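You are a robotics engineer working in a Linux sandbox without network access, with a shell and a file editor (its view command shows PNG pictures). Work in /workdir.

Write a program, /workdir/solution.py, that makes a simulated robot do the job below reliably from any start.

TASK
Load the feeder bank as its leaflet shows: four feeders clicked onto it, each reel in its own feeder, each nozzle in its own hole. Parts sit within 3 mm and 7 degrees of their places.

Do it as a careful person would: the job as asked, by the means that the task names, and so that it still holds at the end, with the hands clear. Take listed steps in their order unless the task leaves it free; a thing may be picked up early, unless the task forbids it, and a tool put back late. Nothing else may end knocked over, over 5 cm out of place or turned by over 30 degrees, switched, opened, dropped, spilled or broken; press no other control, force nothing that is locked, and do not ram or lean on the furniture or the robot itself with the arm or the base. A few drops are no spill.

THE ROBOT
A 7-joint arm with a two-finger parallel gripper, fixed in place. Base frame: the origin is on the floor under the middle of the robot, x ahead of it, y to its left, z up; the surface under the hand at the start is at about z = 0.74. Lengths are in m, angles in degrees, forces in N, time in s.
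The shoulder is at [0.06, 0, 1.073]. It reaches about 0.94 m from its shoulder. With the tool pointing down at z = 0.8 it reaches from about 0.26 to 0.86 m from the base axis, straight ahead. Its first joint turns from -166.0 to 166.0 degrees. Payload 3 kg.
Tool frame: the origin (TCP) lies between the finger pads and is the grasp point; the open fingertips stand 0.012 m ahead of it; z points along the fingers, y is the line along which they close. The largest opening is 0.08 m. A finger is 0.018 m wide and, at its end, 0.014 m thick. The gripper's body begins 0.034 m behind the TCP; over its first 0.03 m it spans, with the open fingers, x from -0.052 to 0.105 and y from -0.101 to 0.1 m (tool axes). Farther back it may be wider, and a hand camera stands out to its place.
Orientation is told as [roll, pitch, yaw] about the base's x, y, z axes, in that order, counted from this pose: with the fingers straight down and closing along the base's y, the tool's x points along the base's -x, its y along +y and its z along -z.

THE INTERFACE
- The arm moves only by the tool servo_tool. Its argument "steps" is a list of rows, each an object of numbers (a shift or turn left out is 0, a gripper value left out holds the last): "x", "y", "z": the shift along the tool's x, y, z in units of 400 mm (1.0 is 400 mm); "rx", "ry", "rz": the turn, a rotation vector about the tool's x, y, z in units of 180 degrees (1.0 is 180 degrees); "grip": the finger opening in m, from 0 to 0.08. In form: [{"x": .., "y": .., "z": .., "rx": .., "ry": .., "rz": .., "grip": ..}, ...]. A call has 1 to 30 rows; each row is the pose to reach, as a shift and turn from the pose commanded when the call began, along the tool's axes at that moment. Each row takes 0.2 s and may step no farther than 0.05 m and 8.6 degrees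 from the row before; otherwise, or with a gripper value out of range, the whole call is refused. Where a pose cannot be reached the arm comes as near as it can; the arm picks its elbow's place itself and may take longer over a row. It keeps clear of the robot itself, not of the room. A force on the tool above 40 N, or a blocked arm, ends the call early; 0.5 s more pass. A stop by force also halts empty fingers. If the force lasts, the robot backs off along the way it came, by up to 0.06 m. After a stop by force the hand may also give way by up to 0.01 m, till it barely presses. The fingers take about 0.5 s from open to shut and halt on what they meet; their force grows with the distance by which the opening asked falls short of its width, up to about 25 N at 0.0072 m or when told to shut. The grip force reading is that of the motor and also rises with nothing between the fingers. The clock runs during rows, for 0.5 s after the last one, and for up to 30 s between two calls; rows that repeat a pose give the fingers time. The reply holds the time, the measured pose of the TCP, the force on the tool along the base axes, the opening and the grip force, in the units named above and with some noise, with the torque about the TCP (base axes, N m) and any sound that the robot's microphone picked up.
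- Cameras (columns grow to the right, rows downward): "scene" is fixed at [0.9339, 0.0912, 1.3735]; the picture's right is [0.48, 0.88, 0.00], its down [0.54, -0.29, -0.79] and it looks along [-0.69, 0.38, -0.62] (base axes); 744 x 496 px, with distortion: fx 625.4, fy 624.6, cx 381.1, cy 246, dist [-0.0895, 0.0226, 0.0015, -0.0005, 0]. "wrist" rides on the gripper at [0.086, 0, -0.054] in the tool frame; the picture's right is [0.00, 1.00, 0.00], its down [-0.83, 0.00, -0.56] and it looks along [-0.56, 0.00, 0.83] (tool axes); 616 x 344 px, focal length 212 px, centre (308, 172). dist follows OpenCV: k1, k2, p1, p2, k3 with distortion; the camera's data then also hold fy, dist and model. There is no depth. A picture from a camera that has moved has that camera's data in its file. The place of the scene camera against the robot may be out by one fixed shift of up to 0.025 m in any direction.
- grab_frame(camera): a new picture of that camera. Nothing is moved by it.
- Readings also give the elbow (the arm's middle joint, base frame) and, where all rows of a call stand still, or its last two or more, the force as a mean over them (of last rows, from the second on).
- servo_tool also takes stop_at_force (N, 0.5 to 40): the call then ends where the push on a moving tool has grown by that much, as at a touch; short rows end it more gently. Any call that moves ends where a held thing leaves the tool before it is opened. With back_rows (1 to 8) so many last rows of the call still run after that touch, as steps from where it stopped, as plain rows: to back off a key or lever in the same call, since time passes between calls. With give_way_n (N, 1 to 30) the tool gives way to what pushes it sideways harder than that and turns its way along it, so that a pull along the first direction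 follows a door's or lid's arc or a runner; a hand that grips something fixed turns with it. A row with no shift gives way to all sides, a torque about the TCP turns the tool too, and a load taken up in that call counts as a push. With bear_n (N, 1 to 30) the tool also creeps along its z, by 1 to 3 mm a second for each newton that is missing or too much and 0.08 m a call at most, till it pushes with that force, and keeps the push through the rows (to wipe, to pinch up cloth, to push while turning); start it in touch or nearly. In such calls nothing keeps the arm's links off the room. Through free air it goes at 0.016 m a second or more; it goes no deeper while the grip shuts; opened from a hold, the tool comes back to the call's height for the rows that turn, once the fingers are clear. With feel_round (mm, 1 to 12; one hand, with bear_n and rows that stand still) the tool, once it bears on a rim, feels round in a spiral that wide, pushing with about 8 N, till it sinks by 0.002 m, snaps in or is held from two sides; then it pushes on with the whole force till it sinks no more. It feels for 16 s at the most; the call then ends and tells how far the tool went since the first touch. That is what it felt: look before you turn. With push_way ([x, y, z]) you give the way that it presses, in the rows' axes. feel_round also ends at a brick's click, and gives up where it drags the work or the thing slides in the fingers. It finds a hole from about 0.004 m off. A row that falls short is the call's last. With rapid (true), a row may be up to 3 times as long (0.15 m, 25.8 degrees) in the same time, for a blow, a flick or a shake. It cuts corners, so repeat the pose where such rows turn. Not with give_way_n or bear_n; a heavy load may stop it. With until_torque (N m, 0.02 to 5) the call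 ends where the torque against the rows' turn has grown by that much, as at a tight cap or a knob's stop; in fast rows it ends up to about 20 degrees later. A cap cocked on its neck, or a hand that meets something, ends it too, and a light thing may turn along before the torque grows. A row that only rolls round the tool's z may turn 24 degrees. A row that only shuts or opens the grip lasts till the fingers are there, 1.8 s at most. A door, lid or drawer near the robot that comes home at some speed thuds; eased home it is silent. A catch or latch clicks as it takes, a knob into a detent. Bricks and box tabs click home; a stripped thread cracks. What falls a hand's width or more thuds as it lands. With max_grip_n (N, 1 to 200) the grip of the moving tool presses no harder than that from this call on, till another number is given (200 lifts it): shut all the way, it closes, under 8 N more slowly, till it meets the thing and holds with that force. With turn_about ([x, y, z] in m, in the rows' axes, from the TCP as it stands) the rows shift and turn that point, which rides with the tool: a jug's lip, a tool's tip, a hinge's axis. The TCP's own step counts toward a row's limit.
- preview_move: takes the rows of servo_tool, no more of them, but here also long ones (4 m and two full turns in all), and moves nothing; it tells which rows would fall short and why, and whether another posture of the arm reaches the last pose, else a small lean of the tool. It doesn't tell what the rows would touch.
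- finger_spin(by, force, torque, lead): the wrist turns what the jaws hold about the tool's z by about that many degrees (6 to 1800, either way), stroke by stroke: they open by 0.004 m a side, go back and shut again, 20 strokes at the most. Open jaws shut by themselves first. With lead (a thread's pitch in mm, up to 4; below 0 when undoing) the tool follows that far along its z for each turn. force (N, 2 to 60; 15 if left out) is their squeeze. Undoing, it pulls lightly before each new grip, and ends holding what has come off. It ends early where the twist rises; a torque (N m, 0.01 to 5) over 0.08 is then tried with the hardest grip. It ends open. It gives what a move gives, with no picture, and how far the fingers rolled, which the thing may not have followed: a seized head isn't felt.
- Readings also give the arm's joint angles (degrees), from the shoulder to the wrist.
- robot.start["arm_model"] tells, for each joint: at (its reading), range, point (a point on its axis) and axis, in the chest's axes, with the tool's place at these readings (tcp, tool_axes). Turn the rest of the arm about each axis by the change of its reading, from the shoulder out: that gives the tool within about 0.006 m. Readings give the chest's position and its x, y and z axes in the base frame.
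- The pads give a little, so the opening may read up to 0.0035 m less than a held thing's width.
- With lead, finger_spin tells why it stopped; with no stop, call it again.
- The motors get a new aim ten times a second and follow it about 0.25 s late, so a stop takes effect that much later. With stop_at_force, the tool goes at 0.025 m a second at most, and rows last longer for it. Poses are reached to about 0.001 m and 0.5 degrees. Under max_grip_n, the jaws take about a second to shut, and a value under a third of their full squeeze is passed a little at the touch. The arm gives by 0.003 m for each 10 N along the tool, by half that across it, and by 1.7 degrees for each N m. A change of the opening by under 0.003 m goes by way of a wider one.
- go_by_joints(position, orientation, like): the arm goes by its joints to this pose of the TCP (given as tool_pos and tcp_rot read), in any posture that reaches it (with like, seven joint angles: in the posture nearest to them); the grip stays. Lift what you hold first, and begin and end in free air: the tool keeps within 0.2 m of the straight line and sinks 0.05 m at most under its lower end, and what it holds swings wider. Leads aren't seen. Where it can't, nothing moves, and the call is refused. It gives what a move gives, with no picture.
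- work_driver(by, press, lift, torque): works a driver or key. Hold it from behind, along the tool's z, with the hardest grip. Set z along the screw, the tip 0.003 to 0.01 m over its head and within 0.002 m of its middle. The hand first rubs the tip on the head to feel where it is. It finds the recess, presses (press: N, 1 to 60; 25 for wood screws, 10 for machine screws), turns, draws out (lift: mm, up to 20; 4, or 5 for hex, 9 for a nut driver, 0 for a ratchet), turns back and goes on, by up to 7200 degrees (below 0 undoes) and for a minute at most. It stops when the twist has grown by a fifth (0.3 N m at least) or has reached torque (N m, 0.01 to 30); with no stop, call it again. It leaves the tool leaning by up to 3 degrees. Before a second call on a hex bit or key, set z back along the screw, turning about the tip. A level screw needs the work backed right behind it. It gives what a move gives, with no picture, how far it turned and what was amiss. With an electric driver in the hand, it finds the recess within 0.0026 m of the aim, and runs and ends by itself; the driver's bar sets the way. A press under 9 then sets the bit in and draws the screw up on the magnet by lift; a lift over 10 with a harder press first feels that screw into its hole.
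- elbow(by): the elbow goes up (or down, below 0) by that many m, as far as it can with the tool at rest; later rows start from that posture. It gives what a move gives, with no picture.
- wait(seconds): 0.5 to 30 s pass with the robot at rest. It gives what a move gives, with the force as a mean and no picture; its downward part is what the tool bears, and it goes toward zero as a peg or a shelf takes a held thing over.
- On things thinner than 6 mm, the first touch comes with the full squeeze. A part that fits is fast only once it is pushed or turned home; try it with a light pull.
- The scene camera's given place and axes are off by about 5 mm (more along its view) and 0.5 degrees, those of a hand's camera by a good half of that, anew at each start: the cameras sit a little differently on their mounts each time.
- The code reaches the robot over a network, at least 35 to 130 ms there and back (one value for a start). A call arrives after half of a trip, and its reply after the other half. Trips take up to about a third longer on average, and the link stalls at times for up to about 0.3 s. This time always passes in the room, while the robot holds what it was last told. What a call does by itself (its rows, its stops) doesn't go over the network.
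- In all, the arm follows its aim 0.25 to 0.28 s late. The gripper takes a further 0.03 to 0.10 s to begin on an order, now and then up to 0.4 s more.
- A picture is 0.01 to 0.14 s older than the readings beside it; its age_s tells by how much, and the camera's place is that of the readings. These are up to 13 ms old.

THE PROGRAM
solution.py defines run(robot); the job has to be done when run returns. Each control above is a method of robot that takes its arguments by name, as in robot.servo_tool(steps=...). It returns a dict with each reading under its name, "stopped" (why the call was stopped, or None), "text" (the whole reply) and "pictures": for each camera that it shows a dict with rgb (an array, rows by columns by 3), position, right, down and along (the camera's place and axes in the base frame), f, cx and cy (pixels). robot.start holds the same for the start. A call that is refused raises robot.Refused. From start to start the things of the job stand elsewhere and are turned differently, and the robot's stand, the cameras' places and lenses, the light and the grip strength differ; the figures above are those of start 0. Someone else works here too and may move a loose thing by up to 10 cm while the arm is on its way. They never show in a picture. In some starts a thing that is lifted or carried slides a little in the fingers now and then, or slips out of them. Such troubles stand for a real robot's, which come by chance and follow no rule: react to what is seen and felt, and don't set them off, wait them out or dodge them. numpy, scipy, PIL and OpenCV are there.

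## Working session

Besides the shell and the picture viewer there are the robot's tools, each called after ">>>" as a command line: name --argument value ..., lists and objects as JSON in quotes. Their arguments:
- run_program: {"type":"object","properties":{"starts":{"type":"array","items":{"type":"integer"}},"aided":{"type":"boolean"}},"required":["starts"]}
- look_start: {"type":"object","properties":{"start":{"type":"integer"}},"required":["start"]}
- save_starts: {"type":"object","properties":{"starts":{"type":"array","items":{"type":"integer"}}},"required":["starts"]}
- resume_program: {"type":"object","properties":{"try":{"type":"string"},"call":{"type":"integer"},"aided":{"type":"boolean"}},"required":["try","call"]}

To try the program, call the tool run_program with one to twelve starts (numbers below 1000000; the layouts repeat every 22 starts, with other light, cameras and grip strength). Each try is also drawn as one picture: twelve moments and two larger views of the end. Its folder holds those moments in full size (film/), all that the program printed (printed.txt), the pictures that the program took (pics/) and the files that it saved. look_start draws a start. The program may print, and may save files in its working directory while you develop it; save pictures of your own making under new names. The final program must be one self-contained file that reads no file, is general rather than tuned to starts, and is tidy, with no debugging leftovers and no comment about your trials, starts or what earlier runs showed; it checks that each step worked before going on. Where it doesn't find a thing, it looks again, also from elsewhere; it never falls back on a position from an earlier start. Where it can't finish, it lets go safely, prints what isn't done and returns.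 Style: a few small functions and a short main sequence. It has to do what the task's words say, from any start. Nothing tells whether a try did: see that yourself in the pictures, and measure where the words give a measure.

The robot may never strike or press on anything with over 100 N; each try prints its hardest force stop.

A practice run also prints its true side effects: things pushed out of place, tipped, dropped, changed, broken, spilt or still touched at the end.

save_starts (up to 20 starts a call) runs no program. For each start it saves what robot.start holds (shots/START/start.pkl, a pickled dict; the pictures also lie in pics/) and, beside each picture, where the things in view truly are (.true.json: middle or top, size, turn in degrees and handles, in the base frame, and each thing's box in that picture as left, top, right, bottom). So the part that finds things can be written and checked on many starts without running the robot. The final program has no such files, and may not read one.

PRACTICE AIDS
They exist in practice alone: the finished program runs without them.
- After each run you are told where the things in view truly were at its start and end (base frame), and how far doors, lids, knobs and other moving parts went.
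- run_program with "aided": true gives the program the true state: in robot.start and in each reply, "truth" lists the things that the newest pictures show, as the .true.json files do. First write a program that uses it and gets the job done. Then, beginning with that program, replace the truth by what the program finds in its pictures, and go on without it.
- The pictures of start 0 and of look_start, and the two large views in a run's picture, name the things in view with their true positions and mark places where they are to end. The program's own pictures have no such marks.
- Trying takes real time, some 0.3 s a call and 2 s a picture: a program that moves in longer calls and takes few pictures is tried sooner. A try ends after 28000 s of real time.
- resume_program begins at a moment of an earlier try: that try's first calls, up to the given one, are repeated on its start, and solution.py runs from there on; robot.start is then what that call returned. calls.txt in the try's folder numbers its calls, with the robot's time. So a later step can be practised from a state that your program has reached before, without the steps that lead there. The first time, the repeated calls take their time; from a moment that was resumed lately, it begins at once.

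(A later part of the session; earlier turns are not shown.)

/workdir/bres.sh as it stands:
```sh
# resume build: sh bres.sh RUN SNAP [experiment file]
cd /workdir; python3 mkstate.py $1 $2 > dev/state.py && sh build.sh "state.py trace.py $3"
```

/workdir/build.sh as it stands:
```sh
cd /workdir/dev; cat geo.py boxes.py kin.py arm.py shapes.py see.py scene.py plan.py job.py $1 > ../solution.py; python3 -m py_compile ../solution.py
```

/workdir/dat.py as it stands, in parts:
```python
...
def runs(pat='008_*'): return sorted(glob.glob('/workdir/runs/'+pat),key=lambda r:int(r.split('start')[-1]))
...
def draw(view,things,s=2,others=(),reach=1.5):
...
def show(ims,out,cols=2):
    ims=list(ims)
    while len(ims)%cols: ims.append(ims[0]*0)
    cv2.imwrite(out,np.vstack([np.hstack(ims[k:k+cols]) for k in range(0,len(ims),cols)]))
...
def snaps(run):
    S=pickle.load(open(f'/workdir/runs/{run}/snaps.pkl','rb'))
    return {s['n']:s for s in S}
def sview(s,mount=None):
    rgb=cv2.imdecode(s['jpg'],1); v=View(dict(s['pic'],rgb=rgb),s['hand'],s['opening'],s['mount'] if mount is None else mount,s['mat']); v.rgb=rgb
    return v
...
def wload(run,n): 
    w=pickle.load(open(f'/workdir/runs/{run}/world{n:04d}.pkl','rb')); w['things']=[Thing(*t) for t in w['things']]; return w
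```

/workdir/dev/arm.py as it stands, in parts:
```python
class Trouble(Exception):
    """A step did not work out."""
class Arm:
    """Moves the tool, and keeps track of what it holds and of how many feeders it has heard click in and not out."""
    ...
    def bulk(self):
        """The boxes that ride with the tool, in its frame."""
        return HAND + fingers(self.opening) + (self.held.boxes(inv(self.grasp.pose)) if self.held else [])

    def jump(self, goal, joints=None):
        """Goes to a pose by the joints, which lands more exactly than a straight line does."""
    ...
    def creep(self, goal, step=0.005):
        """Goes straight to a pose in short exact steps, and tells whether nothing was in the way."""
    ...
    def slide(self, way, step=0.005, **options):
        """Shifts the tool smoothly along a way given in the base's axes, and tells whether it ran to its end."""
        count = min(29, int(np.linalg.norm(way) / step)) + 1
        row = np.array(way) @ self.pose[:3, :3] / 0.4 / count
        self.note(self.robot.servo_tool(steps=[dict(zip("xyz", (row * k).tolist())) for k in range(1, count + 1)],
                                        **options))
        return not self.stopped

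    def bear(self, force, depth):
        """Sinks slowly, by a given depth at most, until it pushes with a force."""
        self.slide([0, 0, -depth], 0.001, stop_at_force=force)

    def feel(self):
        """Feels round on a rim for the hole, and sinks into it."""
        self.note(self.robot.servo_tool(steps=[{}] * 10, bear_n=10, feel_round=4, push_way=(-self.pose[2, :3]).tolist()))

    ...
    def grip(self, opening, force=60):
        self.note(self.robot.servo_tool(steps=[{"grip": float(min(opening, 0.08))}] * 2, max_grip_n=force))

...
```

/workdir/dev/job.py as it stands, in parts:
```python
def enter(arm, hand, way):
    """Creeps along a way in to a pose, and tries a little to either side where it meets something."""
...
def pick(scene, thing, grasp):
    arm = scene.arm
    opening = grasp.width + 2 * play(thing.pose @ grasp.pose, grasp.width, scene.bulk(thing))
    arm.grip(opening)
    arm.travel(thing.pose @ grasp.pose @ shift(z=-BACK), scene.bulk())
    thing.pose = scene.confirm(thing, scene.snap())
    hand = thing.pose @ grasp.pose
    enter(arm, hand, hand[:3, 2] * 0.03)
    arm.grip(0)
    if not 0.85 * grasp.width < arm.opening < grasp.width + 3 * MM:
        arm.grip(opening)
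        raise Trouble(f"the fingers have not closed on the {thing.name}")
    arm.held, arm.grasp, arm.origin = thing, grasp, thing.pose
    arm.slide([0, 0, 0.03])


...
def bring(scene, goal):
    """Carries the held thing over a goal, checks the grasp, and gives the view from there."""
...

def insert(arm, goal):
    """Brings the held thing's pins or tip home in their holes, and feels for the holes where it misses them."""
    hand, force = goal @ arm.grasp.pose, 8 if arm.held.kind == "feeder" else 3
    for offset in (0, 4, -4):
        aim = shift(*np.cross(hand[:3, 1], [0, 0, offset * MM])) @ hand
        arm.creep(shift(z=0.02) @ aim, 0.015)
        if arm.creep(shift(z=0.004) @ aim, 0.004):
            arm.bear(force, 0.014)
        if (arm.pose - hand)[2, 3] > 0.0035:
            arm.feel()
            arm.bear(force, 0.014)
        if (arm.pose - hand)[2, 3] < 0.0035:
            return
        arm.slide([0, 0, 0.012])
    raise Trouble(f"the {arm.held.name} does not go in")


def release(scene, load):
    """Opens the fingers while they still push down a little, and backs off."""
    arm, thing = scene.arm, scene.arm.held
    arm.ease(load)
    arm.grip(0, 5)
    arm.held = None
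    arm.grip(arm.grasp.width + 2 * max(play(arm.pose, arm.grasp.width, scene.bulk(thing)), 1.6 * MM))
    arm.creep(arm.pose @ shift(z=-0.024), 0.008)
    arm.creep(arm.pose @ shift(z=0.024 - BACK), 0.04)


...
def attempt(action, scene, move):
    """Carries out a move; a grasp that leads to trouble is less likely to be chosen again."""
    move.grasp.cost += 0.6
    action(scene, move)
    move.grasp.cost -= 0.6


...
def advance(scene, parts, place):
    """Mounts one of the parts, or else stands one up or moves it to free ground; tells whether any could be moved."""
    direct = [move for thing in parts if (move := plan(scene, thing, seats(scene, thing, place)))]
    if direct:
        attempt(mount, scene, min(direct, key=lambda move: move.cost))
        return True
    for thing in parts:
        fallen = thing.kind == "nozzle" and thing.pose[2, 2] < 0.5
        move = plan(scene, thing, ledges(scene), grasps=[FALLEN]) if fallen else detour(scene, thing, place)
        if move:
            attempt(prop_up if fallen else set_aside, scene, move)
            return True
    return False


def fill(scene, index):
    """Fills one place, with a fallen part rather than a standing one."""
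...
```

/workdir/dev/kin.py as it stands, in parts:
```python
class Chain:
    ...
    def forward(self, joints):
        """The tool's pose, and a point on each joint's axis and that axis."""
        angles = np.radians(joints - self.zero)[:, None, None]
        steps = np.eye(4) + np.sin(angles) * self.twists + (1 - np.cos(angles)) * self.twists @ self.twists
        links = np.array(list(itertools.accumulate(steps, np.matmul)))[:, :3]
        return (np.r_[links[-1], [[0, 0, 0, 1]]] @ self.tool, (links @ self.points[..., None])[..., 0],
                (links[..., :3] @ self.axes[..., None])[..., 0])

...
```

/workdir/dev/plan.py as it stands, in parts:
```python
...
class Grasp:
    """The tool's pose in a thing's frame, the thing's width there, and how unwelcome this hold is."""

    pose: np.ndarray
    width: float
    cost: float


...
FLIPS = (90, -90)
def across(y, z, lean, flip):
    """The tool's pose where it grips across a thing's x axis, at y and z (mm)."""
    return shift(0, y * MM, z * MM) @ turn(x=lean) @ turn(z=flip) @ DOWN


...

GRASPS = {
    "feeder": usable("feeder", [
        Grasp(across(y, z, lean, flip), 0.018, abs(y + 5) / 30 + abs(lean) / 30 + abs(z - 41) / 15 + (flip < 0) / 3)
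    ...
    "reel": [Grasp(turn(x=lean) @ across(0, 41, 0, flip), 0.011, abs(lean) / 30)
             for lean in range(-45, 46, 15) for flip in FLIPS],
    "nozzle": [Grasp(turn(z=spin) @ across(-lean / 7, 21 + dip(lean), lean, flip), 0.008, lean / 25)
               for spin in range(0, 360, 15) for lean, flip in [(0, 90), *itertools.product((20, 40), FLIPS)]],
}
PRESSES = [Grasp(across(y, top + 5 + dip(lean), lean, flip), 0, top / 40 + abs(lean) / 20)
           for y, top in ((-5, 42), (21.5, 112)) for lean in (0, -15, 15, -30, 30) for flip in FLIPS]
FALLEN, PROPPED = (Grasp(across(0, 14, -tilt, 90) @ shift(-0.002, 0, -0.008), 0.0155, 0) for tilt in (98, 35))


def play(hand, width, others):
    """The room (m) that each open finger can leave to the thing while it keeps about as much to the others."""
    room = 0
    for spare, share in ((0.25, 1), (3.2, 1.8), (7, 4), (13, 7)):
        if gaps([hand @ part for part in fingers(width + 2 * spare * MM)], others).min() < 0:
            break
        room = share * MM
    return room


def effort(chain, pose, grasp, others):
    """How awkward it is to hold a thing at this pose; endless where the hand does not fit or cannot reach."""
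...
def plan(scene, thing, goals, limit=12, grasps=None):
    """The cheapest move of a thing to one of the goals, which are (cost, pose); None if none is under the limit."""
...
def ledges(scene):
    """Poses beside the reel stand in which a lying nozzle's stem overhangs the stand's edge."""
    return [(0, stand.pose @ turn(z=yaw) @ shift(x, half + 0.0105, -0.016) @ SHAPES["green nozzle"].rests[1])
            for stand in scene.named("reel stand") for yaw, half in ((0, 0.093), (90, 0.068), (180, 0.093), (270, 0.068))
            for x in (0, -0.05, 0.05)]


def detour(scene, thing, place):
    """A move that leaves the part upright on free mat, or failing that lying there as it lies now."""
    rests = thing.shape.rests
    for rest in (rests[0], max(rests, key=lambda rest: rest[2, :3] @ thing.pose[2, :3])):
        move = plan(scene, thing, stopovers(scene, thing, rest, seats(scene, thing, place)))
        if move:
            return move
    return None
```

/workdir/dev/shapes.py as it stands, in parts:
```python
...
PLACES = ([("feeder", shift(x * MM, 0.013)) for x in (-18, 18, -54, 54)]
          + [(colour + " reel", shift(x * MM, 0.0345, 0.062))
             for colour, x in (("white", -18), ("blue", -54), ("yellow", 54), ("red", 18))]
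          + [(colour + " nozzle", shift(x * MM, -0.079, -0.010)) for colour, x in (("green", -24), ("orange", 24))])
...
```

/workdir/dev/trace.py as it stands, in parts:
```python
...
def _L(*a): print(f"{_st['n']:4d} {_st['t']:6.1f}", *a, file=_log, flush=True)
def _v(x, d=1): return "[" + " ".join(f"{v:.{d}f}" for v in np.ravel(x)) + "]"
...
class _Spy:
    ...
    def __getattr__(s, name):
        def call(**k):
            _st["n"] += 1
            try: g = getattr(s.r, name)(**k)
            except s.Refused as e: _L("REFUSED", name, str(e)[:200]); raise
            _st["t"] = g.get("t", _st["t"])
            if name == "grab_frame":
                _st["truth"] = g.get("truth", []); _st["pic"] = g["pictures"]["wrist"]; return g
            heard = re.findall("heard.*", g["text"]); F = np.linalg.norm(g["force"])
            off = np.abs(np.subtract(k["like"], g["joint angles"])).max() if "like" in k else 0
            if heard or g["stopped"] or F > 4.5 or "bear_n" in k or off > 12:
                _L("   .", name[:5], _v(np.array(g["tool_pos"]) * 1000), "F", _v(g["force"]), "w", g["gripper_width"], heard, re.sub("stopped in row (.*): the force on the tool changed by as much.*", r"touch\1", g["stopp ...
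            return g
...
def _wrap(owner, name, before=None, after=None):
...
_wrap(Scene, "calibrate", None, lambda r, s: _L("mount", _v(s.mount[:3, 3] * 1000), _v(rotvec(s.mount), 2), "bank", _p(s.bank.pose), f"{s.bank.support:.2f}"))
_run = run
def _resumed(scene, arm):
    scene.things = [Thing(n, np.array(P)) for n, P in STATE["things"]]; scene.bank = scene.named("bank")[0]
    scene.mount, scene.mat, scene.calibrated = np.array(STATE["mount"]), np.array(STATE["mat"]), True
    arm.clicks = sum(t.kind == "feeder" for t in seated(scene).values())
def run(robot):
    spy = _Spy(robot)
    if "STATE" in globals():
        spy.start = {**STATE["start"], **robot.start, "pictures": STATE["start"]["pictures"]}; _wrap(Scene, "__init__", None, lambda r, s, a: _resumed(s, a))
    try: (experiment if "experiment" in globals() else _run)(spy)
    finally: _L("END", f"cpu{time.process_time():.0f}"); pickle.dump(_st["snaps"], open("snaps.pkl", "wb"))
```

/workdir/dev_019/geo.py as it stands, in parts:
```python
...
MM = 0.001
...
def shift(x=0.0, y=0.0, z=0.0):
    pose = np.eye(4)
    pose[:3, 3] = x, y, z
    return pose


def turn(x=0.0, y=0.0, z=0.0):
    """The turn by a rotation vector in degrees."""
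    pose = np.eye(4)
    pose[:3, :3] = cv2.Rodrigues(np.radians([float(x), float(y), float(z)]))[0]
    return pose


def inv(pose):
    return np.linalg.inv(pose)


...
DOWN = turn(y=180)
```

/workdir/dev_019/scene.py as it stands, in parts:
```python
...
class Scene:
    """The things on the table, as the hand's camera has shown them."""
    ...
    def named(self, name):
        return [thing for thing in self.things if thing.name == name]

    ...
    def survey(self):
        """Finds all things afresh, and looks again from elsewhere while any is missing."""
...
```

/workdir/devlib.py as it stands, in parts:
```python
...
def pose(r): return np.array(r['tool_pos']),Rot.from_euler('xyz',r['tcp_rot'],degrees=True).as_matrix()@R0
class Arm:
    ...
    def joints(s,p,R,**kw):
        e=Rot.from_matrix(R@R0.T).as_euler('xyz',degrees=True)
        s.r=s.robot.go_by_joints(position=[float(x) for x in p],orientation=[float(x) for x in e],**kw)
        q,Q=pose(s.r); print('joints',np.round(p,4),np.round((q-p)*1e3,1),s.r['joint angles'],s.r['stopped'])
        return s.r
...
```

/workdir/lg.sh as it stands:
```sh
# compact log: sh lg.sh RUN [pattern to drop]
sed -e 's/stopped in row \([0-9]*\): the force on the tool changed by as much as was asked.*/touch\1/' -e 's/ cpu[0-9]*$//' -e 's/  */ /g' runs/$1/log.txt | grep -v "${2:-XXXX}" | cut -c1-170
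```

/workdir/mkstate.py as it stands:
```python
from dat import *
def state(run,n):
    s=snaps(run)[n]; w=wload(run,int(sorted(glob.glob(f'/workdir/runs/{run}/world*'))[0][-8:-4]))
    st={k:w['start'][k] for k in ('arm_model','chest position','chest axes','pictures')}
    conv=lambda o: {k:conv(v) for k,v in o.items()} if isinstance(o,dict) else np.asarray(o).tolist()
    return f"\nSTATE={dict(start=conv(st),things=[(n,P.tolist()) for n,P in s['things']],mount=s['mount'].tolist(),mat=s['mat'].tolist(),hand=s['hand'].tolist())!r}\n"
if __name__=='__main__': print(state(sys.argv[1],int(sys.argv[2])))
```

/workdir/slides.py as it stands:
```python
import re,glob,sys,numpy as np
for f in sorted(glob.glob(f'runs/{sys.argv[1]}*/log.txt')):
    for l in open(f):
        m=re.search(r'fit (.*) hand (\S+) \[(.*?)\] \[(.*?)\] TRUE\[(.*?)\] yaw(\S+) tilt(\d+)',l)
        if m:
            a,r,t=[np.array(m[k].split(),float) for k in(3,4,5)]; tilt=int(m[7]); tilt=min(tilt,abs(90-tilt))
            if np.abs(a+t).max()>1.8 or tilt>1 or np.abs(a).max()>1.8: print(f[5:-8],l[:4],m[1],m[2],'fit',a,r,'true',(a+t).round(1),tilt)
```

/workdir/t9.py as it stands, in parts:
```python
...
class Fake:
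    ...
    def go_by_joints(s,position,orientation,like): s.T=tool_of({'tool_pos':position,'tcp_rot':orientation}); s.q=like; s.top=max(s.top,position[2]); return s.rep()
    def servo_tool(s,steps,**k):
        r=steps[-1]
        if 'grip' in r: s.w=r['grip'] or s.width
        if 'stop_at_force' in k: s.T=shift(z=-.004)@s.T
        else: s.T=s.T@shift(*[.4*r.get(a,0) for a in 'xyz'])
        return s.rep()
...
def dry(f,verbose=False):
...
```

```bash
cd /workdir && python3 - <<'E'
import re
p='dev/plan.py'; s=open(p).read()
s=s.replace('''    """The tool's pose in a thing's frame, the thing's width there, and how unwelcome this hold is."""

    pose: np.ndarray
    width: float
    cost: float
''','''    """A hold: the tool's pose in the thing's frame, the width there, its cost, and the last step in along the tool's x."""

    pose: np.ndarray
    width: float
    cost: float
    entry: float = 0
''')
s=s.replace('''GRASPS = {
''','''CHORD = Grasp(shift(-0.0085, 0, 0.0385) @ turn(y=90) @ turn(z=180), 0.078, 4, 0.008)
FALLEN, PROPPED = (Grasp(across(0, 14, -tilt, 90) @ shift(-0.002, 0, -0.008), 0.0155, 0) for tilt in (98, 35))
GRASPS = {
''')
s=s.replace('''             for lean in range(-45, 46, 15) for flip in FLIPS],
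''','''             for lean in range(-45, 46, 15) for flip in FLIPS] + [CHORD],
''')
s=s.replace('''*itertools.product((20, 40), FLIPS)]],
''','''*itertools.product((20, 40), FLIPS)]]
    + [Grasp(turn(z=spin) @ across(0, 14, -98 + lean, flip) @ shift(z=-0.0095), 0.0155, 2 + abs(lean) / 20)
       for spin, lean, flip in itertools.product((0, -9, 9), (0, -20, 20), FLIPS)]
    + [Grasp(across(0, 16, -tilt, flip) @ shift(z=-0.009), 0.032, 4) for tilt in (94, 102) for flip in (0, 180)],
''')
s=s.replace('''FALLEN, PROPPED = (Grasp(across(0, 14, -tilt, 90) @ shift(-0.002, 0, -0.008), 0.0155, 0) for tilt in (98, 35))


def play''','''

def play''')
s=s.replace('''    rests = thing.shape.rests
    for rest in''','''    rests = thing.shape.rests
    if thing.kind == "reel" and abs(thing.pose[2, 0]) > 0.7:
        thing.pose = min((thing.pose @ turn(x=spin) for spin in range(0, 360, 15)),
                         key=lambda pose: effort(scene.arm.chain, pose, CHORD, scene.bulk(thing)))
    for rest in''')
open(p,'w').write(s)
p='dev/job.py'; s=open(p).read()
s=s.replace('''    enter(arm, hand, hand[:3, 2] * 0.03)
''','''    enter(arm, hand @ shift(grasp.entry), hand[:3, 2] * 0.03)
    arm.creep(hand)
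''')
s=s.replace('''    arm.creep(arm.pose @ shift(z=-0.024), 0.008)
''','''    arm.creep(arm.pose @ shift(arm.grasp.entry))
    arm.creep(arm.pose @ shift(z=-0.024), 0.008)
''')
s=s.replace('''        fallen = thing.kind == "nozzle" and thing.pose[2, 2] < 0.5
        move = plan(scene, thing, ledges(scene), grasps=[FALLEN]) if fallen else detour(scene, thing, place)
        if move:
            attempt(prop_up if fallen else set_aside, scene, move)
            return True
''','''        if thing.kind == "nozzle" and thing.pose[2, 2] < 0.5 and (move := plan(scene, thing, ledges(scene), grasps=[FALLEN])):
            attempt(prop_up, scene, move)
            return True
        if move := detour(scene, thing, place):
            attempt(set_aside, scene, move)
            return True
''')
open(p,'w').write(s)
E
sed -n '/^CHORD/,/^def play/p' dev/plan.py; python3 -c "
from t9 import *
dry('runs/023_start44/world0017.pkl',True)"
```

```text
CHORD = Grasp(shift(-0.0085, 0, 0.0385) @ turn(y=90) @ turn(z=180), 0.078, 4, 0.008)
FALLEN, PROPPED = (Grasp(across(0, 14, -tilt, 90) @ shift(-0.002, 0, -0.008), 0.0155, 0) for tilt in (98, 35))
GRASPS = {
    "feeder": usable("feeder", [
        Grasp(across(y, z, lean, flip), 0.018, abs(y + 5) / 30 + abs(lean) / 30 + abs(z - 41) / 15 + (flip < 0) / 3)
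        for y, z, lean, flip in itertools.product((-45, -25, -5, 15), (45, 41), (-30, -15, 0, 15, 30, 45), FLIPS)] + [
        Grasp(shift(z=0.0225) @ turn(y=90 * side) @ across(y, dip(lean) + lift - 9, lean, flip), 0.045,
              abs(y + 36) / 30 + abs(lean - 25) / 60 + lift / 4)
        for side, y, lean, lift, flip
        in itertools.product(SIDES, (-67, -36, -15, 10, 35, 62), (-15, 5, 18, 30), (1.5, 6, 10), FLIPS)]),
    "reel": [Grasp(turn(x=lean) @ across(0, 41, 0, flip), 0.011, abs(lean) / 30)
             for lean in range(-45, 46, 15) for flip in FLIPS] + [CHORD],
    "nozzle": [Grasp(turn(z=spin) @ across(-lean / 7, 21 + dip(lean), lean, flip), 0.008, lean / 25)
               for spin in range(0, 360, 15) for lean, flip in [(0, 90), *itertools.product((20, 40), FLIPS)]]
    + [Grasp(turn(z=spin) @ across(0, 14, -98 + lean, flip) @ shift(z=-0.0095), 0.0155, 2 + abs(lean) / 20)
       for spin, lean, flip in itertools.product((0, -9, 9), (0, -20, 20), FLIPS)]
    + [Grasp(across(0, 16, -tilt, flip) @ shift(z=-0.009), 0.032, 4) for tilt in (94, 102) for flip in (0, 180)],
}
PRESSES = [Grasp(across(y, top + 5 + dip(lean), lean, flip), 0, top / 40 + abs(lean) / 20)
           for y, top in ((-5, 42), (21.5, 112)) for lean in (0, -15, 15, -30, 30) for flip in FLIPS]


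def play(hand, width, others):
17
    8s 137 calls
    ASIDE oran c5.7 w16 g[0,9,16] lean17/20 4s h0.94
    PROP oran c0.3 w16 g[0,8,11] lean0/0 1s h0.94
    oran c1.0 w8 g[0,0,34] lean0/0 2s h0.93
    press 3.8 3.8 3.8 3.8
```

```bash
cd /workdir && python3 - <<'E'
p='dev/trace.py'; s=open(p).read()
s=s.replace('''            _st["n"] += 1
''','''            if name == "go_by_joints" and _st.get("drop", 1e9) <= _st["t"]:
                arm = _st["arm"]; del _st["drop"]
                way = (np.array(k["position"]) - arm.pose[:3, 3]) @ arm.pose[:3, :3]; way *= min(1, 0.08 / np.linalg.norm(way)) * _rng.uniform(0.2, 1) / 0.4
                if np.array(k["position"])[2] < arm.pose[2, 3] - 0.002: way *= 0
                g = s.r.servo_tool(steps=[dict(zip("xyz", (way * j / 4).tolist()), **({"grip": min(0.08, arm.opening + 0.012)} if j > 1 else {})) for j in range(1, 5)])
                _L("INJECTED DROP", arm.held.name, _v(np.array(g["tool_pos"]) * 1000, 0), re.findall("heard.*", g["text"]))
                s.r.servo_tool(steps=[{"z": -0.05}, {"z": -0.05}]); _st["n"] += 4
                g = s.r.servo_tool(steps=[{"grip": 0}]); return s.r.wait(seconds=0.5)
            _st["n"] += 1
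''')
s=s.replace('''_run = run
''','''_run = run
_picks = Counter(); _rng = np.random.default_rng(0)
def _picked(r, scene, thing, grasp):
    _picks[thing.kind] += 1; _st["arm"] = scene.arm
    if (thing.kind, _picks[thing.kind]) in _st["drops"]: _st["drop"] = _st["t"] + _st["drops"][thing.kind, _picks[thing.kind]]
_wrap(globals(), "pick", None, _picked); _wrap(globals(), "release", lambda *a: _st.pop("drop", 0))
''')
s=s.replace('''    spy = _Spy(robot)
''','''    global _rng
    spy = _Spy(robot); _rng = np.random.default_rng(int(sum(robot.start["pictures"]["wrist"]["rgb"][::50, ::50].sum((0, 1)))) if robot.start.get("pictures") else 0)
    _st["drops"] = drops(_rng) if "drops" in globals() else {}
''')
open(p,'w').write(s)
E
sh bres.sh 019_start44 474
```

```text
(no output)
```

>>> resume_program --try "019_start44" --call 492 --aided true

```text
start 44: the program ran to its end; ended at 991 s after 326 calls; force stops 0; side effects: none; picture: runs/024_start44/film.png
truly, at the start (base frame, m): feeder bank middle [0.365, 0.507, 0.751], turned 0.0 degrees; mini reel middle [0.594, 0.543, 0.793], turned 8.0 degrees; mini reel middle [0.527, 0.534, 0.793], turned 8.0 degrees; mini reel middle [0.628, 0.547, 0.793], turned 8.0 degrees; mini reel middle [0.561, 0.538, 0.793], turned 8.0 degrees; placer nozzle middle [0.603, 0.408, 0.756], turned 84.0 degrees; placer nozzle middle [0.326, 0.628, 0.756], turned 79.0 degrees; tape feeder middle [0.148, 0.395, 0.772], turned -1.0 degrees; tape feeder middle [0.182, 0.394, 0.772], turned -1.0 degrees; tape feeder middle [0.216, 0.394, 0.772], turned -1.0 degrees; tape feeder middle [0.25, 0.393, 0.772], turned -1.0 degrees; feeder stand middle [0.199, 0.394, 0.746], turned -1.0 degrees
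truly, at the end (base frame, m): feeder bank middle [0.365, 0.506, 0.751], turned 0.0 degrees; mini reel middle [0.311, 0.54, 0.824], turned 0.0 degrees; mini reel middle [0.347, 0.54, 0.824], turned 0.0 degrees; mini reel middle [0.383, 0.54, 0.824], turned 0.0 degrees; mini reel middle [0.419, 0.54, 0.824], turned 0.0 degrees; placer nozzle middle [0.341, 0.428, 0.768], turned 99.0 degrees; placer nozzle middle [0.388, 0.427, 0.768], turned -120.0 degrees; tape feeder middle [0.419, 0.519, 0.781], turned 0.0 degrees; tape feeder middle [0.383, 0.519, 0.781], turned 0.0 degrees; tape feeder middle [0.311, 0.52, 0.781], turned 0.0 degrees; tape feeder middle [0.347, 0.52, 0.781], turned 0.0 degrees; reel stand middle [0.582, 0.509, 0.751], turned 8.0 degrees
Looking again: the orange nozzle does not go in.
The bank is loaded.
```

```bash
cd /workdir && sh lg.sh 024_start44 'fit bank'
```

```text
 17 605.1 SURVEY 6 views; missing [] cpu23 banb:0.76 leal:0.71 fees:0.63 rees:0.62 feef:0.50 feef:0.48 feef:0.44 feef:0.43 whir:0.58 blur:0.67 yelr:0.66 redr:0.56 gren:0.
 17 605.1 ASIDE orange nozzle cost 5.5 w16 g[1 9 13] lean 9/9 to [189 557 750]
 24 640.9 fit orange nozzle 0.44/31 [0.6 -0.0 -0.3] [0.0 -0.8 0.1] TRUE[-0.6 -0.6 -0.1] yaw154.0 tilt90
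 45 662.1 fit orange nozzle hand 0.31/15 [-0.2 -1.7 -0.6] [-2.6 0.4 0.0] TRUE[0.3 0.3 1.2] yaw73.0 tilt93
 56 673.4 . servo [175.0 555.5 758.6] F [0.2 1.1 -0.2] w 0.0145 [] touch14 
 64 679.5 fit orange nozzle 0.39/32 [0.5 -0.0 -0.4] [-0.0 -0.2 0.0] TRUE[-0.4 0.2 -0.7] yaw88.0 tilt90
 64 679.5 PROP orange nozzle cost 0.2 w16 g[0 8 11] lean 0/0 to [680 472 757]
 69 684.2 fit orange nozzle 0.40/31 [0.2 -0.0 -0.3] [-0.0 -0.1 0.0] TRUE[-0.6 0.2 -0.4] yaw88.0 tilt90
 88 704.4 fit orange nozzle hand 0.15/15 [0.0 -1.2 0.6] [-1.3 -0.0 0.0] TRUE[0.4 0.3 -0.6] yaw98.0 tilt90
 109 724.7 fit orange nozzle hand 0.29/9 [0.0 -0.3 0.4] [1.6 -0.0 0.0] TRUE[0.2 0.4 -0.3] yaw-11.0 tilt1
 120 736.6 . servo [168.7 557.1 759.6] F [0.3 0.1 1.1] w 0.0146 [] touch16 
 128 742.9 fit orange nozzle 0.62/24 [-0.1 0.1 0.0] [0.0 0.0 -0.0] TRUE[-0.0 -0.0 -0.0] yaw-11.0 tilt0
 128 742.9 MOUNT orange nozzle cost 1.0 w8 g[0 0 34] lean 0/0 to [389 428 752]
 134 751.1 fit orange nozzle 0.51/29 [0.1 -0.3 0.0] [0.0 0.0 -0.0] TRUE[-0.1 0.3 -0.0] yaw-11.0 tilt0
 152 768.8 fit orange nozzle hand 0.34/14 [0.2 -1.4 -2.4] [-0.2 -0.0 0.0] TRUE[-0.5 1.2 -0.9] yaw-101.0 tilt0
 160 775.8 . servo [388.9 427.7 789.8] F [-0.6 0.7 0.1] w 0.0079 [] touch3 
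 161 783.2 . servo [387.3 425.3 790.7] F [-0.6 0.4 0.8] w 0.0079 [] stopped in row 10: it sank and bears again, or is held from two sides; the comma 
 162 784.4 . servo [387.3 425.3 790.7] F [0.3 0.1 -0.2] w 0.0079 [] touch3 
 166 787.9 . go_by [389.4 431.2 800.1] F [-1.9 -0.9 5.4] w 0.0079 [] 
 167 788.7 . go_by [389.7 431.5 800.0] F [-3.0 -3.8 14.2] w 0.0079 [] 
 168 796.1 . servo [387.5 427.1 790.4] F [0.3 -0.3 1.9] w 0.0079 ['heard: pop, pop'] stopped in row 10: it sank and bears again, or is held from two sides; the comma 
 169 797.2 . servo [387.5 427.1 790.4] F [0.3 -0.7 1.8] w 0.0079 [] touch3 
 173 801.0 . go_by [389.2 424.1 799.9] F [-2.0 -1.5 6.7] w 0.0079 [] 
 174 804.6 . servo [388.5 426.2 790.4] F [0.3 -0.2 0.9] w 0.0079 [] stopped in row 10: it sank and bears again, or is held from two sides; the comma 
 175 805.8 . servo [388.8 426.2 790.4] F [-0.6 -0.3 0.7] w 0.0079 [] touch3 
 176 807.0 TROUBLE mount the orange nozzle does not go in ['mount', 'insert']
 176 807.0 LET GO orange nozzle
 185 816.1 fit orange nozzle hand 0.43/13 [0.1 -1.1 -2.5] [1.9 -0.0 0.0] TRUE[0.1 1.8 -1.4] yaw-10.0 tilt1
 196 827.0 . servo [175.3 556.5 778.1] F [0.0 -0.7 0.4] w 0.0079 [] touch11 
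 197 828.0 . servo [175.4 557.0 778.1] F [-1.2 0.1 0.6] w 0.0079 [] touch2 
 226 863.3 SURVEY 6 views; missing [] cpu52 banb:0.78 leal:0.72 fees:0.63 rees:0.62 feef:0.51 feef:0.50 feef:0.45 feef:0.43 whir:0.58 blur:0.67 yelr:0.63 redr:0.54 gren:0
 226 863.3 SECURE clicks 2 done 9
 235 892.9 . servo [346.6 540.9 886.0] F [-0.6 0.2 0.3] w 0.0002 [] touch11 
 244 902.4 . servo [382.5 541.7 886.1] F [-0.5 -0.1 -0.1] w 0.0002 ['heard: snap'] touch11 
 253 912.1 . servo [309.9 541.0 886.1] F [-0.2 0.1 -0.7] w 0.0002 [] touch11 
 262 923.5 . servo [419.5 540.3 885.8] F [0.3 -0.1 -1.1] w 0.0002 ['heard: snap'] touch11 
 265 925.9 MOUNT orange nozzle cost 1.0 w8 g[0 0 34] lean 0/0 to [389 428 752]
 271 935.5 fit orange nozzle 0.56/29 [0.3 0.2 0.0] [0.0 -0.0 0.1] TRUE[-0.5 -0.2 -0.4] yaw-10.0 tilt0
 288 952.6 fit orange nozzle hand 0.39/14 [0.2 -0.1 -0.9] [1.5 0.4 -0.0] TRUE[0.2 -0.1 0.0] yaw-119.0 tilt0
 296 960.2 . servo [388.8 427.7 786.6] F [-0.4 0.3 -0.2] w 0.008 [] touch5 
 304 966.5 fit orange nozzle 0.61/26 [0.0 -0.8 0.0] [0.0 0.0 0.0] TRUE[-0.4 -0.1 0.4] yaw-120.0 tilt0
 326 991.0 SURVEY 6 views; missing [] cpu73 banb:0.80 leal:0.75 fees:0.63 rees:0.63 feef:0.50 feef:0.49 feef:0.47 feef:0.43 whir:0.59 blur:0.66 yelr:0.65 redr:0.53 gren:0
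 326 991.0 END
```

```bash
cd /workdir && python3 slides.py 019 | cut -c1-150; for r in runs/019*; do grep -A12 "MOUNT.*nozzle" $r/log.txt | grep "touch" | head -3 | awk '{print $7,$NF}' | tr '\n' ' '; done
```

```text
019_start44  252 feeder 0.46/63 fit [ 0.1 -1.8 -1.4] [-1.5  0.   0.1] true [-0.9 -2.3 -2. ] 2
019_start46   56 green nozzle 0.38/11 fit [-0.   0.5 -0.5] [ 1.1 -0.   0. ] true [-0.5  1.2 -0.6] 2
019_start46  231 feeder 0.35/78 fit [ 0.1 -4.5  1.1] [ 0.6  0.  -0. ] true [ 0.3 -1.1 -0.2] 0
019_start46  249 feeder 0.52/82 fit [-0.1 -2.9  1.5] [-1.4 -0.  -0. ] true [ 0.  -1.7 -0.3] 1
019_start46  350 orange nozzle 0.40/15 fit [-0.2 -0.2 -1.3] [-0.5  0.9 -0. ] true [ 0.1  0.4 -1.3] 2
019_start47   89 feeder 0.54/58 fit [ 0.  -2.2 -0. ] [-0.4  0.  -0. ] true [ 0.5 -1.1 -0.1] 0
019_start47  438 orange nozzle 0.43/13 fit [-0.2 -0.7 -0.7] [-0.6  0.2 -0. ] true [-0.5  0.6 -1.3] 2
019_start48  477 orange nozzle 0.47/19 fit [ 0.9  1.7 -0.3] [ 0.4 -0.2  0. ] true [-1.5 -1.8 -1.1] 2
019_start49  134 feeder 0.41/97 fit [ 2.8 -1.3 -0.5] [ 0. -0. -4.] true [-1.   0.2 -1.2] 0
019_start49  183 feeder 0.68/124 fit [-0.1  0.1 -2.1] [-0.4  0.1  0. ] true [-0.3  0.  -0.8] 0
019_start50  578 orange nozzle 0.53/19 fit [-0.9 -0.4 -1.1] [ 0.5 -0.9  0. ] true [ 0.8  0.3 -1.7] 2
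```

```bash
cd /workdir && python3 - <<'E'
p='dev/job.py'; s=open(p).read()
a=s.index('def insert'); b=s.index('def release')
s=s[:a]+'''def insert(arm, goal):
    """Brings the held thing's pins or tip home in their holes, and feels for the holes where it misses them."""
    hand, clicks = goal @ arm.grasp.pose, arm.clicks
    force, slack = (8, 0.0035) if arm.held.kind == "feeder" else (3, 0.0065)

    def home():
        return arm.clicks > clicks or (arm.pose - hand)[2, 3] < slack

    for offset in (0, 4, -4):
        aim = shift(*np.cross(hand[:3, 1], [0, 0, offset * MM])) @ hand
        arm.creep(shift(z=0.02) @ aim, 0.015)
        if arm.creep(shift(z=0.004) @ aim, 0.004):
            arm.bear(force, 0.014)
        if not home():
            arm.feel()
            arm.bear(force, 0.014)
        if home():
            return
        arm.slide([0, 0, 0.012])
    raise Trouble(f"the {arm.held.name} does not go in")


'''+s[b:]
open(p,'w').write(s)
E
cat > dev/d1.py <<'E'
def drops(rng): return {('reel',1):3, ('reel',5):5}
E
sh bres.sh 019_start44 268 d1.py; sed -n 284,288p runs/019_start44/calls.txt
```

```text
284 378.9 s go_by_joints
285 379.7 s go_by_joints
286 380.6 s go_by_joints
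287 381.8 s servo_tool
288 383.6 s go_by_joints
```

>>> resume_program --try "019_start44" --call 286 --aided true

```text
start 44: the program ran to its end; ended at 666 s after 246 calls; force stops 0; side effects: none; picture: runs/025_start44/film.png
truly, at the start (base frame, m): feeder bank middle [0.365, 0.507, 0.751], turned 0.0 degrees; mini reel middle [0.594, 0.543, 0.793], turned 8.0 degrees; mini reel middle [0.527, 0.534, 0.793], turned 8.0 degrees; mini reel middle [0.628, 0.547, 0.793], turned 8.0 degrees; mini reel middle [0.561, 0.538, 0.793], turned 8.0 degrees; placer nozzle middle [0.603, 0.408, 0.756], turned 84.0 degrees; placer nozzle middle [0.326, 0.628, 0.756], turned 79.0 degrees; tape feeder middle [0.148, 0.395, 0.772], turned -1.0 degrees; tape feeder middle [0.182, 0.394, 0.772], turned -1.0 degrees; tape feeder middle [0.216, 0.394, 0.772], turned -1.0 degrees; tape feeder middle [0.25, 0.393, 0.772], turned -1.0 degrees; feeder stand middle [0.199, 0.394, 0.746], turned -1.0 degrees
truly, at the end (base frame, m): feeder bank middle [0.365, 0.506, 0.751], turned 0.0 degrees; mini reel middle [0.311, 0.54, 0.824], turned 0.0 degrees; mini reel middle [0.346, 0.543, 0.824], turned 0.0 degrees; mini reel middle [0.383, 0.54, 0.824], turned 0.0 degrees; mini reel middle [0.419, 0.54, 0.824], turned 0.0 degrees; placer nozzle middle [0.341, 0.427, 0.768], turned 99.0 degrees; placer nozzle middle [0.389, 0.427, 0.768], turned -101.0 degrees; tape feeder middle [0.419, 0.519, 0.781], turned 0.0 degrees; tape feeder middle [0.383, 0.519, 0.781], turned 0.0 degrees; tape feeder middle [0.311, 0.52, 0.781], turned 0.0 degrees; tape feeder middle [0.347, 0.519, 0.781], turned 0.0 degrees; reel stand middle [0.582, 0.509, 0.751],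 turned 8.0 degrees
Looking again: the white reel is not between the fingers.
Looking again: the orange nozzle is not between the fingers.
The bank is loaded.
```

```bash
cd /workdir && sh lg.sh 025_start44 'fit bank' | head -60
```

```text
 22 403.2 SURVEY 6 views; missing [] cpu17 banb:0.78 leal:0.75 fees:0.64 rees:0.63 feef:0.53 feef:0.49 feef:0.46 feef:0.46 whir:0.73 blur:0.71 yelr:0.69 redr:0.68 gren:0.
 22 403.2 MOUNT white reel cost 0.1 w11 g[0 0 41] lean 0/0 to [347 541 824]
 27 425.1 fit white reel 0.73/64 [-0.6 0.2 0.0] [-0.0 -0.0 0.1] TRUE[-0.4 0.8 -0.1] yaw8.0 tilt1
 39 437.5 INJECTED DROP white reel [347 540 960] []
 43 437.5 TROUBLE mount the white reel is not between the fingers ['mount', 'bring', 'travel', 'creep', 'jump', 'note']
 43 437.5 LET GO None
 62 466.3 SURVEY 6 views; missing [] cpu31 banb:0.76 leal:0.71 fees:0.63 rees:0.63 feef:0.52 feef:0.45 feef:0.41 feef:0.37 whir:0.66 blur:0.70 yelr:0.80 redr:0.66 gren:0.
 62 466.3 MOUNT blue reel cost 0.9 w11 g[0 0 41] lean 0/0 to [311 541 824]
 67 486.8 fit blue reel 0.56/63 [1.1 -1.2 0.0] [-0.0 0.0 0.6] TRUE[-0.8 1.1 -0.0] yaw8.0 tilt1
 94 514.1 . servo [311.5 541.7 864.8] F [0.4 0.1 -0.2] w 0.0107 [] touch16 
 102 520.3 fit blue reel 0.57/60 [0.4 -1.2 0.0] [-0.0 0.0 -0.4] TRUE[-0.7 0.0 0.5] yaw0.0 tilt4
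 102 520.3 MOUNT yellow reel cost 0.7 w11 g[0 -11 40] lean 15/15 to [419 541 824]
 105 523.3 fit yellow reel 0.63/57 [-0.3 -0.5 0.0] [-0.0 -0.0 0.5] TRUE[0.5 -0.0 -0.1] yaw8.0 tilt1
 130 548.1 . servo [419.4 530.3 864.2] F [0.2 -1.0 0.1] w 0.0108 [] touch15 
 138 554.4 fit yellow reel 0.58/52 [0.4 -0.8 0.0] [-0.0 -0.0 -0.0] TRUE[-0.7 -0.2 0.4] yaw0.0 tilt3
 138 554.4 MOUNT red reel cost 1.0 w11 g[0 -11 40] lean 15/15 to [383 541 824]
 141 557.9 fit red reel 0.56/57 [0.7 -0.2 0.0] [-0.0 -0.0 0.2] TRUE[0.1 0.0 0.0] yaw8.0 tilt1
 169 586.3 . servo [383.7 530.8 863.5] F [-0.4 -0.3 -0.1] w 0.0109 [] touch15 
 177 592.3 fit red reel 0.69/52 [-0.2 -0.8 0.0] [0.0 -0.0 0.5] TRUE[-0.1 -0.2 0.4] yaw0.0 tilt3
 177 592.3 MOUNT green nozzle cost 1.4 w8 g[3 -1 36] lean 21/20 to [341 428 751]
 181 598.7 fit green nozzle 0.57/31 [0.7 0.5 0.0] [0.0 0.0 0.0] TRUE[0.5 -0.4 -0.3] yaw84.0 tilt0
 194 611.5 fit green nozzle hand 0.45/18 [-0.8 0.3 -1.1] [0.1 0.3 -0.0] TRUE[0.8 -0.5 0.2] yaw99.0 tilt1
 202 619.2 . servo [341.4 424.9 788.8] F [0.4 -0.2 0.1] w 0.0076 [] touch5 
 210 625.5 fit green nozzle 0.53/27 [-1.0 -0.0 0.0] [-0.0 -0.0 0.0] TRUE[1.7 -0.3 0.6] yaw99.0 tilt0
 210 625.5 MOUNT orange nozzle cost 0.8 w8 g[0 0 34] lean 1/0 to [389 428 751]
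 215 631.3 fit orange nozzle 0.58/30 [-0.3 -0.3 -0.0] [0.0 0.0 -0.0] TRUE[-0.6 0.6 -0.2] yaw-71.0 tilt0
 226 643.1 . go_by [389.1 428.0 870.1] F [0.0 -1.0 -0.4] w 0.0 ['heard: thud'] 
 226 643.1 TROUBLE mount the orange nozzle is not between the fingers ['mount', 'bring', 'travel', 'jump', 'note']
 226 643.1 LET GO None
 227 644.1 . servo [388.9 426.9 873.4] F [-1.2 0.1 0.2] w 0.0 [] stopped in row 3: the held thing left the tool; the commanded pose is now the me 
 246 665.6 SURVEY 6 views; missing [] cpu53 banb:0.67 leal:0.76 fees:0.65 rees:0.62 feef:0.51 feef:0.50 feef:0.44 feef:0.43 whir:0.53 blur:0.66 yelr:0.65 redr:0.59 gren:0
 246 665.6 END
```

```bash
cd /workdir && python3 - <<'E'
p='dev/trace.py'; s=open(p).read()
a=s.index('            if name == "go_by_joints" and _st.get("drop"'); b=s.index('            _st["n"] += 1\n            try')
s=s[:a]+'''            if name == "go_by_joints" and "drop" in _st and np.hypot(*(k["position"] - _st["arm"].pose[:3, 3])[:2]) > 0.04:
                arm, share = _st["arm"], _st.pop("drop"); joints = arm.joints + share * (np.array(k["like"]) - arm.joints); P = arm.chain.forward(joints)[0]
                s.r.go_by_joints(position=P[:3, 3].tolist(), orientation=Rotation.from_matrix((P @ DOWN)[:3, :3]).as_euler("xyz", degrees=True).tolist(), like=joints.tolist())
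                way = (np.array(k["position"]) - P[:3, 3]) @ P[:3, :3]; way *= min(1, 0.08 / np.linalg.norm(way)) / 0.4
                g = s.r.servo_tool(steps=[dict(zip("xyz", (way * j / 4).tolist()), grip=min(0.08, arm.opening + 0.012)) for j in range(1, 5)])
                _L("INJECTED DROP", arm.held.name, _v(np.array(g["tool_pos"]) * 1000, 0), re.findall("heard.*", g["text"]))
                s.r.wait(seconds=0.5); _st["n"] += 5
                s.r.servo_tool(steps=[{"grip": 0}]); return s.r.wait(seconds=0.5)
'''+s[b:]
s=s.replace('''_st["drop"] = _st["t"] + _st["drops"]''','''_st["drop"] = _st["drops"]''')
open(p,'w').write(s)
E
cat > dev/d1.py <<'E'
def drops(rng): return {('reel',1):0.3, ('reel',5):0.15}
E
sh bres.sh 019_start44 268 d1.py
cat > t24.py <<'E'
from dat import *
for r in runs('019_*')+runs('024_*')+runs('025_*'):
    f=sorted(glob.glob(r+'/world*'))[-1]; w=wload(r.split('/')[-1],int(f[-8:-4])); bank=[t for t in w['things'] if t.name=='bank'][0]
    out=[]
    for n,P in PLACES:
        d=[(inv(bank.pose@P)@t.pose)[:3,3]*1000 for t in w['things'] if t.name==n]
        d=min(d,key=np.linalg.norm) if d else [99]*3
        out.append('%.1f,%.1f'%tuple(d[:2]) if np.linalg.norm(d)<10 else '-')
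    print(r[-2:],*out)
E
python3 t24.py
```

```text
44 0.0,0.1 0.4,0.2 0.0,0.4 0.3,-0.1 0.9,-2.1 0.2,-1.9 -0.2,-1.2 0.2,-1.7 0.8,1.4 -
45 -0.1,-0.1 - - - - - - - - -
46 -0.6,0.4 - - - - - - - - -
47 0.1,-0.2 0.3,-0.3 0.2,-0.1 -0.0,-0.4 1.8,-0.7 0.5,-1.7 0.6,-1.2 0.9,-2.1 0.6,0.5 0.2,0.2
48 -0.5,-0.2 -0.1,-0.3 -0.5,-0.1 -0.3,-0.2 0.1,1.8 -0.3,1.8 -1.2,1.7 -0.5,1.9 0.9,0.8 -0.3,-0.0
49 0.5,-0.2 0.8,-0.5 0.7,0.4 0.7,-0.5 0.9,-0.6 0.4,-0.5 -0.1,-1.4 -0.5,-1.3 0.3,1.2 -0.1,0.7
50 0.2,-0.1 0.5,-0.1 0.0,0.3 0.7,-0.3 0.9,-1.5 0.3,-2.3 1.1,-0.5 -0.1,-1.8 0.7,1.3 0.7,-0.4
51 -1.4,0.2 -1.2,0.7 -1.4,-0.2 -0.9,1.0 -2.6,-0.7 -1.5,-1.2 -2.1,0.0 -1.8,-0.8 0.0,1.2 -0.1,0.8
44 0.7,-0.1 0.5,0.3 0.0,0.5 0.3,-0.2 0.9,-2.2 1.0,-1.9 -0.5,-1.0 0.8,-2.9 1.0,1.8 -0.1,0.6
44 0.3,-0.0 0.3,-0.1 0.1,0.1 0.5,-0.1 0.4,1.6 0.8,-1.5 0.3,-1.2 0.6,-1.6 0.7,0.9 -0.1,0.4
```

>>> resume_program --try "019_start44" --call 286 --aided true

```text
start 44: the program ran to its end; ended at 620 s after 114 calls; force stops 0; side effects: none; picture: runs/026_start44/film.png
truly, at the start (base frame, m): feeder bank middle [0.365, 0.507, 0.751], turned 0.0 degrees; mini reel middle [0.594, 0.543, 0.793], turned 8.0 degrees; mini reel middle [0.527, 0.534, 0.793], turned 8.0 degrees; mini reel middle [0.628, 0.547, 0.793], turned 8.0 degrees; mini reel middle [0.561, 0.538, 0.793], turned 8.0 degrees; placer nozzle middle [0.603, 0.408, 0.756], turned 84.0 degrees; placer nozzle middle [0.326, 0.628, 0.756], turned 79.0 degrees; tape feeder middle [0.148, 0.395, 0.772], turned -1.0 degrees; tape feeder middle [0.182, 0.394, 0.772], turned -1.0 degrees; tape feeder middle [0.216, 0.394, 0.772], turned -1.0 degrees; tape feeder middle [0.25, 0.393, 0.772], turned -1.0 degrees; feeder stand middle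 [0.199, 0.394, 0.746], turned -1.0 degrees
truly, at the end (base frame, m): feeder bank middle [0.365, 0.506, 0.751], turned 0.0 degrees; mini reel middle [0.594, 0.543, 0.793], turned 8.0 degrees; mini reel middle [0.492, 0.542, 0.763], turned 8.0 degrees; mini reel middle [0.628, 0.547, 0.793], turned 8.0 degrees; mini reel middle [0.56, 0.538, 0.793], turned 7.0 degrees; placer nozzle middle [0.603, 0.408, 0.756], turned 84.0 degrees; placer nozzle middle [0.475, 0.347, 0.756], turned -71.0 degrees; tape feeder middle [0.419, 0.519, 0.781], turned 0.0 degrees; tape feeder middle [0.383, 0.519, 0.781], turned 0.0 degrees; tape feeder middle [0.311, 0.52, 0.781], turned 0.0 degrees; tape feeder middle [0.347, 0.519, 0.781], turned 0.0 degrees; reel stand middle [0.582, 0.509, 0.751], turned 8.0 degrees; feeder stand middle [0.199, 0.394, 0.746], turned -1.0 degrees
Looking again: the white reel is not between the fingers.
Looking again: no white reel can be taken to its place.
Looking again: no white reel can be taken to its place.
Looking again: no white reel can be taken to its place.
Not in place: white reel, blue reel, yellow reel, red reel, green nozzle, orange nozzle.
```

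```bash
cd /workdir && sh lg.sh 026_start44 'fit bank' | head -60
```

```text
 22 404.8 SURVEY 6 views; missing [] cpu21 banb:0.78 leal:0.75 fees:0.63 rees:0.63 feef:0.51 feef:0.47 feef:0.45 feef:0.45 whir:0.73 blur:0.69 yelr:0.70 redr:0.69 gren:0.
 22 404.8 MOUNT white reel cost 0.1 w11 g[0 0 41] lean 0/0 to [347 541 824]
 27 432.1 fit white reel 0.69/65 [-0.8 -0.4 0.0] [0.0 0.0 -0.2] TRUE[-0.1 1.0 0.0] yaw8.0 tilt1
 38 442.8 INJECTED DROP white reel [393 542 961] ['heard: thud']
 43 442.8 TROUBLE mount the white reel is not between the fingers ['mount', 'bring', 'travel', 'jump', 'note']
 43 442.8 LET GO None
 62 473.0 SURVEY 6 views; missing [] cpu49 banb:0.76 leal:0.63 fees:0.63 rees:0.51 feef:0.49 feef:0.47 feef:0.45 feef:0.44 whir:0.61 blur:0.70 yelr:0.81 redr:0.66 gren:0.
 62 473.0 TROUBLE fill no white reel can be taken to its place ['fill']
 62 473.0 LET GO None
 85 532.7 SURVEY 6 views; missing [] cpu72 banb:0.74 leal:0.76 fees:0.64 rees:0.60 feef:0.50 feef:0.47 feef:0.46 feef:0.44 whir:0.71 blur:0.73 yelr:0.83 redr:0.72 gren:0.
 85 532.7 TROUBLE fill no white reel can be taken to its place ['fill']
 85 532.7 LET GO None
 108 586.2 SURVEY 6 views; missing [] cpu96 banb:0.76 leal:0.76 fees:0.62 rees:0.61 feef:0.51 feef:0.49 feef:0.49 feef:0.45 whir:0.71 blur:0.66 yelr:0.78 redr:0.69 gren:0
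 108 586.2 TROUBLE fill no white reel can be taken to its place ['fill']
 108 586.2 LET GO None
 114 620.4 END
```

```bash
cd /workdir && python3 -c "
from dat import *
w=wload('026_start44',62); t=[t for t in w['things'] if t.name=='white reel'][0]; print(t.pose)
S=snaps('026_start44'); ns=[n for n in S if 43<n<=62]; print([x for x in S[ns[1]]['truth'] if x['name']=='mini reel'])
show([draw(sview(S[n]),[t],1,w['things']) for n in ns[:4]],'v/a.png')"
```

```text
[[ 0.06  0.94  0.35  0.49]
 [ 0.04  0.34 -0.94  0.54]
 [-1.    0.07 -0.02  0.75]
 [ 0.    0.    0.    1.  ]]
[{'name': 'mini reel', 'centre': [0.594, 0.543, 0.793], 'size': [0.011, 0.1, 0.1], 'yaw': 8.0, 'tilt': 1, 'foot_top_z': [0.742, 0.844]}, {'name': 'mini reel', 'centre': [0.492, 0.542, 0.763], 'size': [0.011, 0.1, 0.1], 'yaw': 8.0, 'tilt': 70, 'foot_top_z': [0.737, 0.789]}, {'name': 'mini reel', 'centre': [0.628, 0.547, 0.793], 'size': [0.011, 0.1, 0.1], 'yaw': 8.0, 'tilt': 1, 'foot_top_z': [0.742, 0.844]}, {'name': 'mini reel', 'centre': [0.56, 0.538, 0.793], 'size': [0.011, 0.1, 0.1], 'yaw': 7.0, 'tilt': 1, 'foot_top_z': [0.742, 0.844]}]
```

View /workdir/v/a.png

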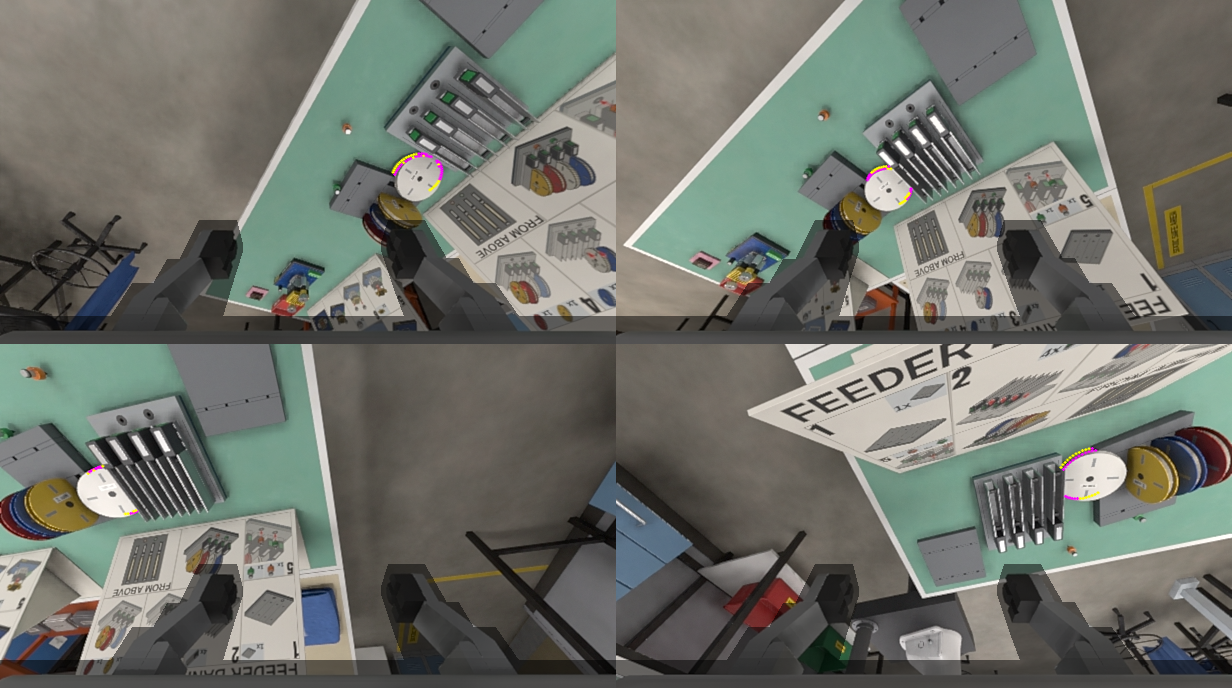

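```bash
cd /workdir && cat > dev/e9.py <<'E'
def experiment(spy):
    scene = Scene(Arm(spy)); arm = scene.arm; scene.survey()
    t = scene.named('white reel')[0]
    m = plan(scene, t, [(0, shift(0.43, 0.365, 0.791) @ turn(z=90))])
    pick(scene, t, m.grasp); bring(scene, m.goal)
    arm.jump(shift(z=-0.035) @ arm.pose @ turn(x=8)); arm.jump(arm.pose @ turn(x=8)); arm.held = None; arm.grip(0.08); arm.slide([0, 0, 0.08])
    scene.survey()
    _wrap(Arm, "grip", None, lambda r, a, *x: _L("grip", x, a.opening))
    fill(scene, 4)
E
sh bres.sh 019_start44 268 e9.py
```

```text
(no output)
```

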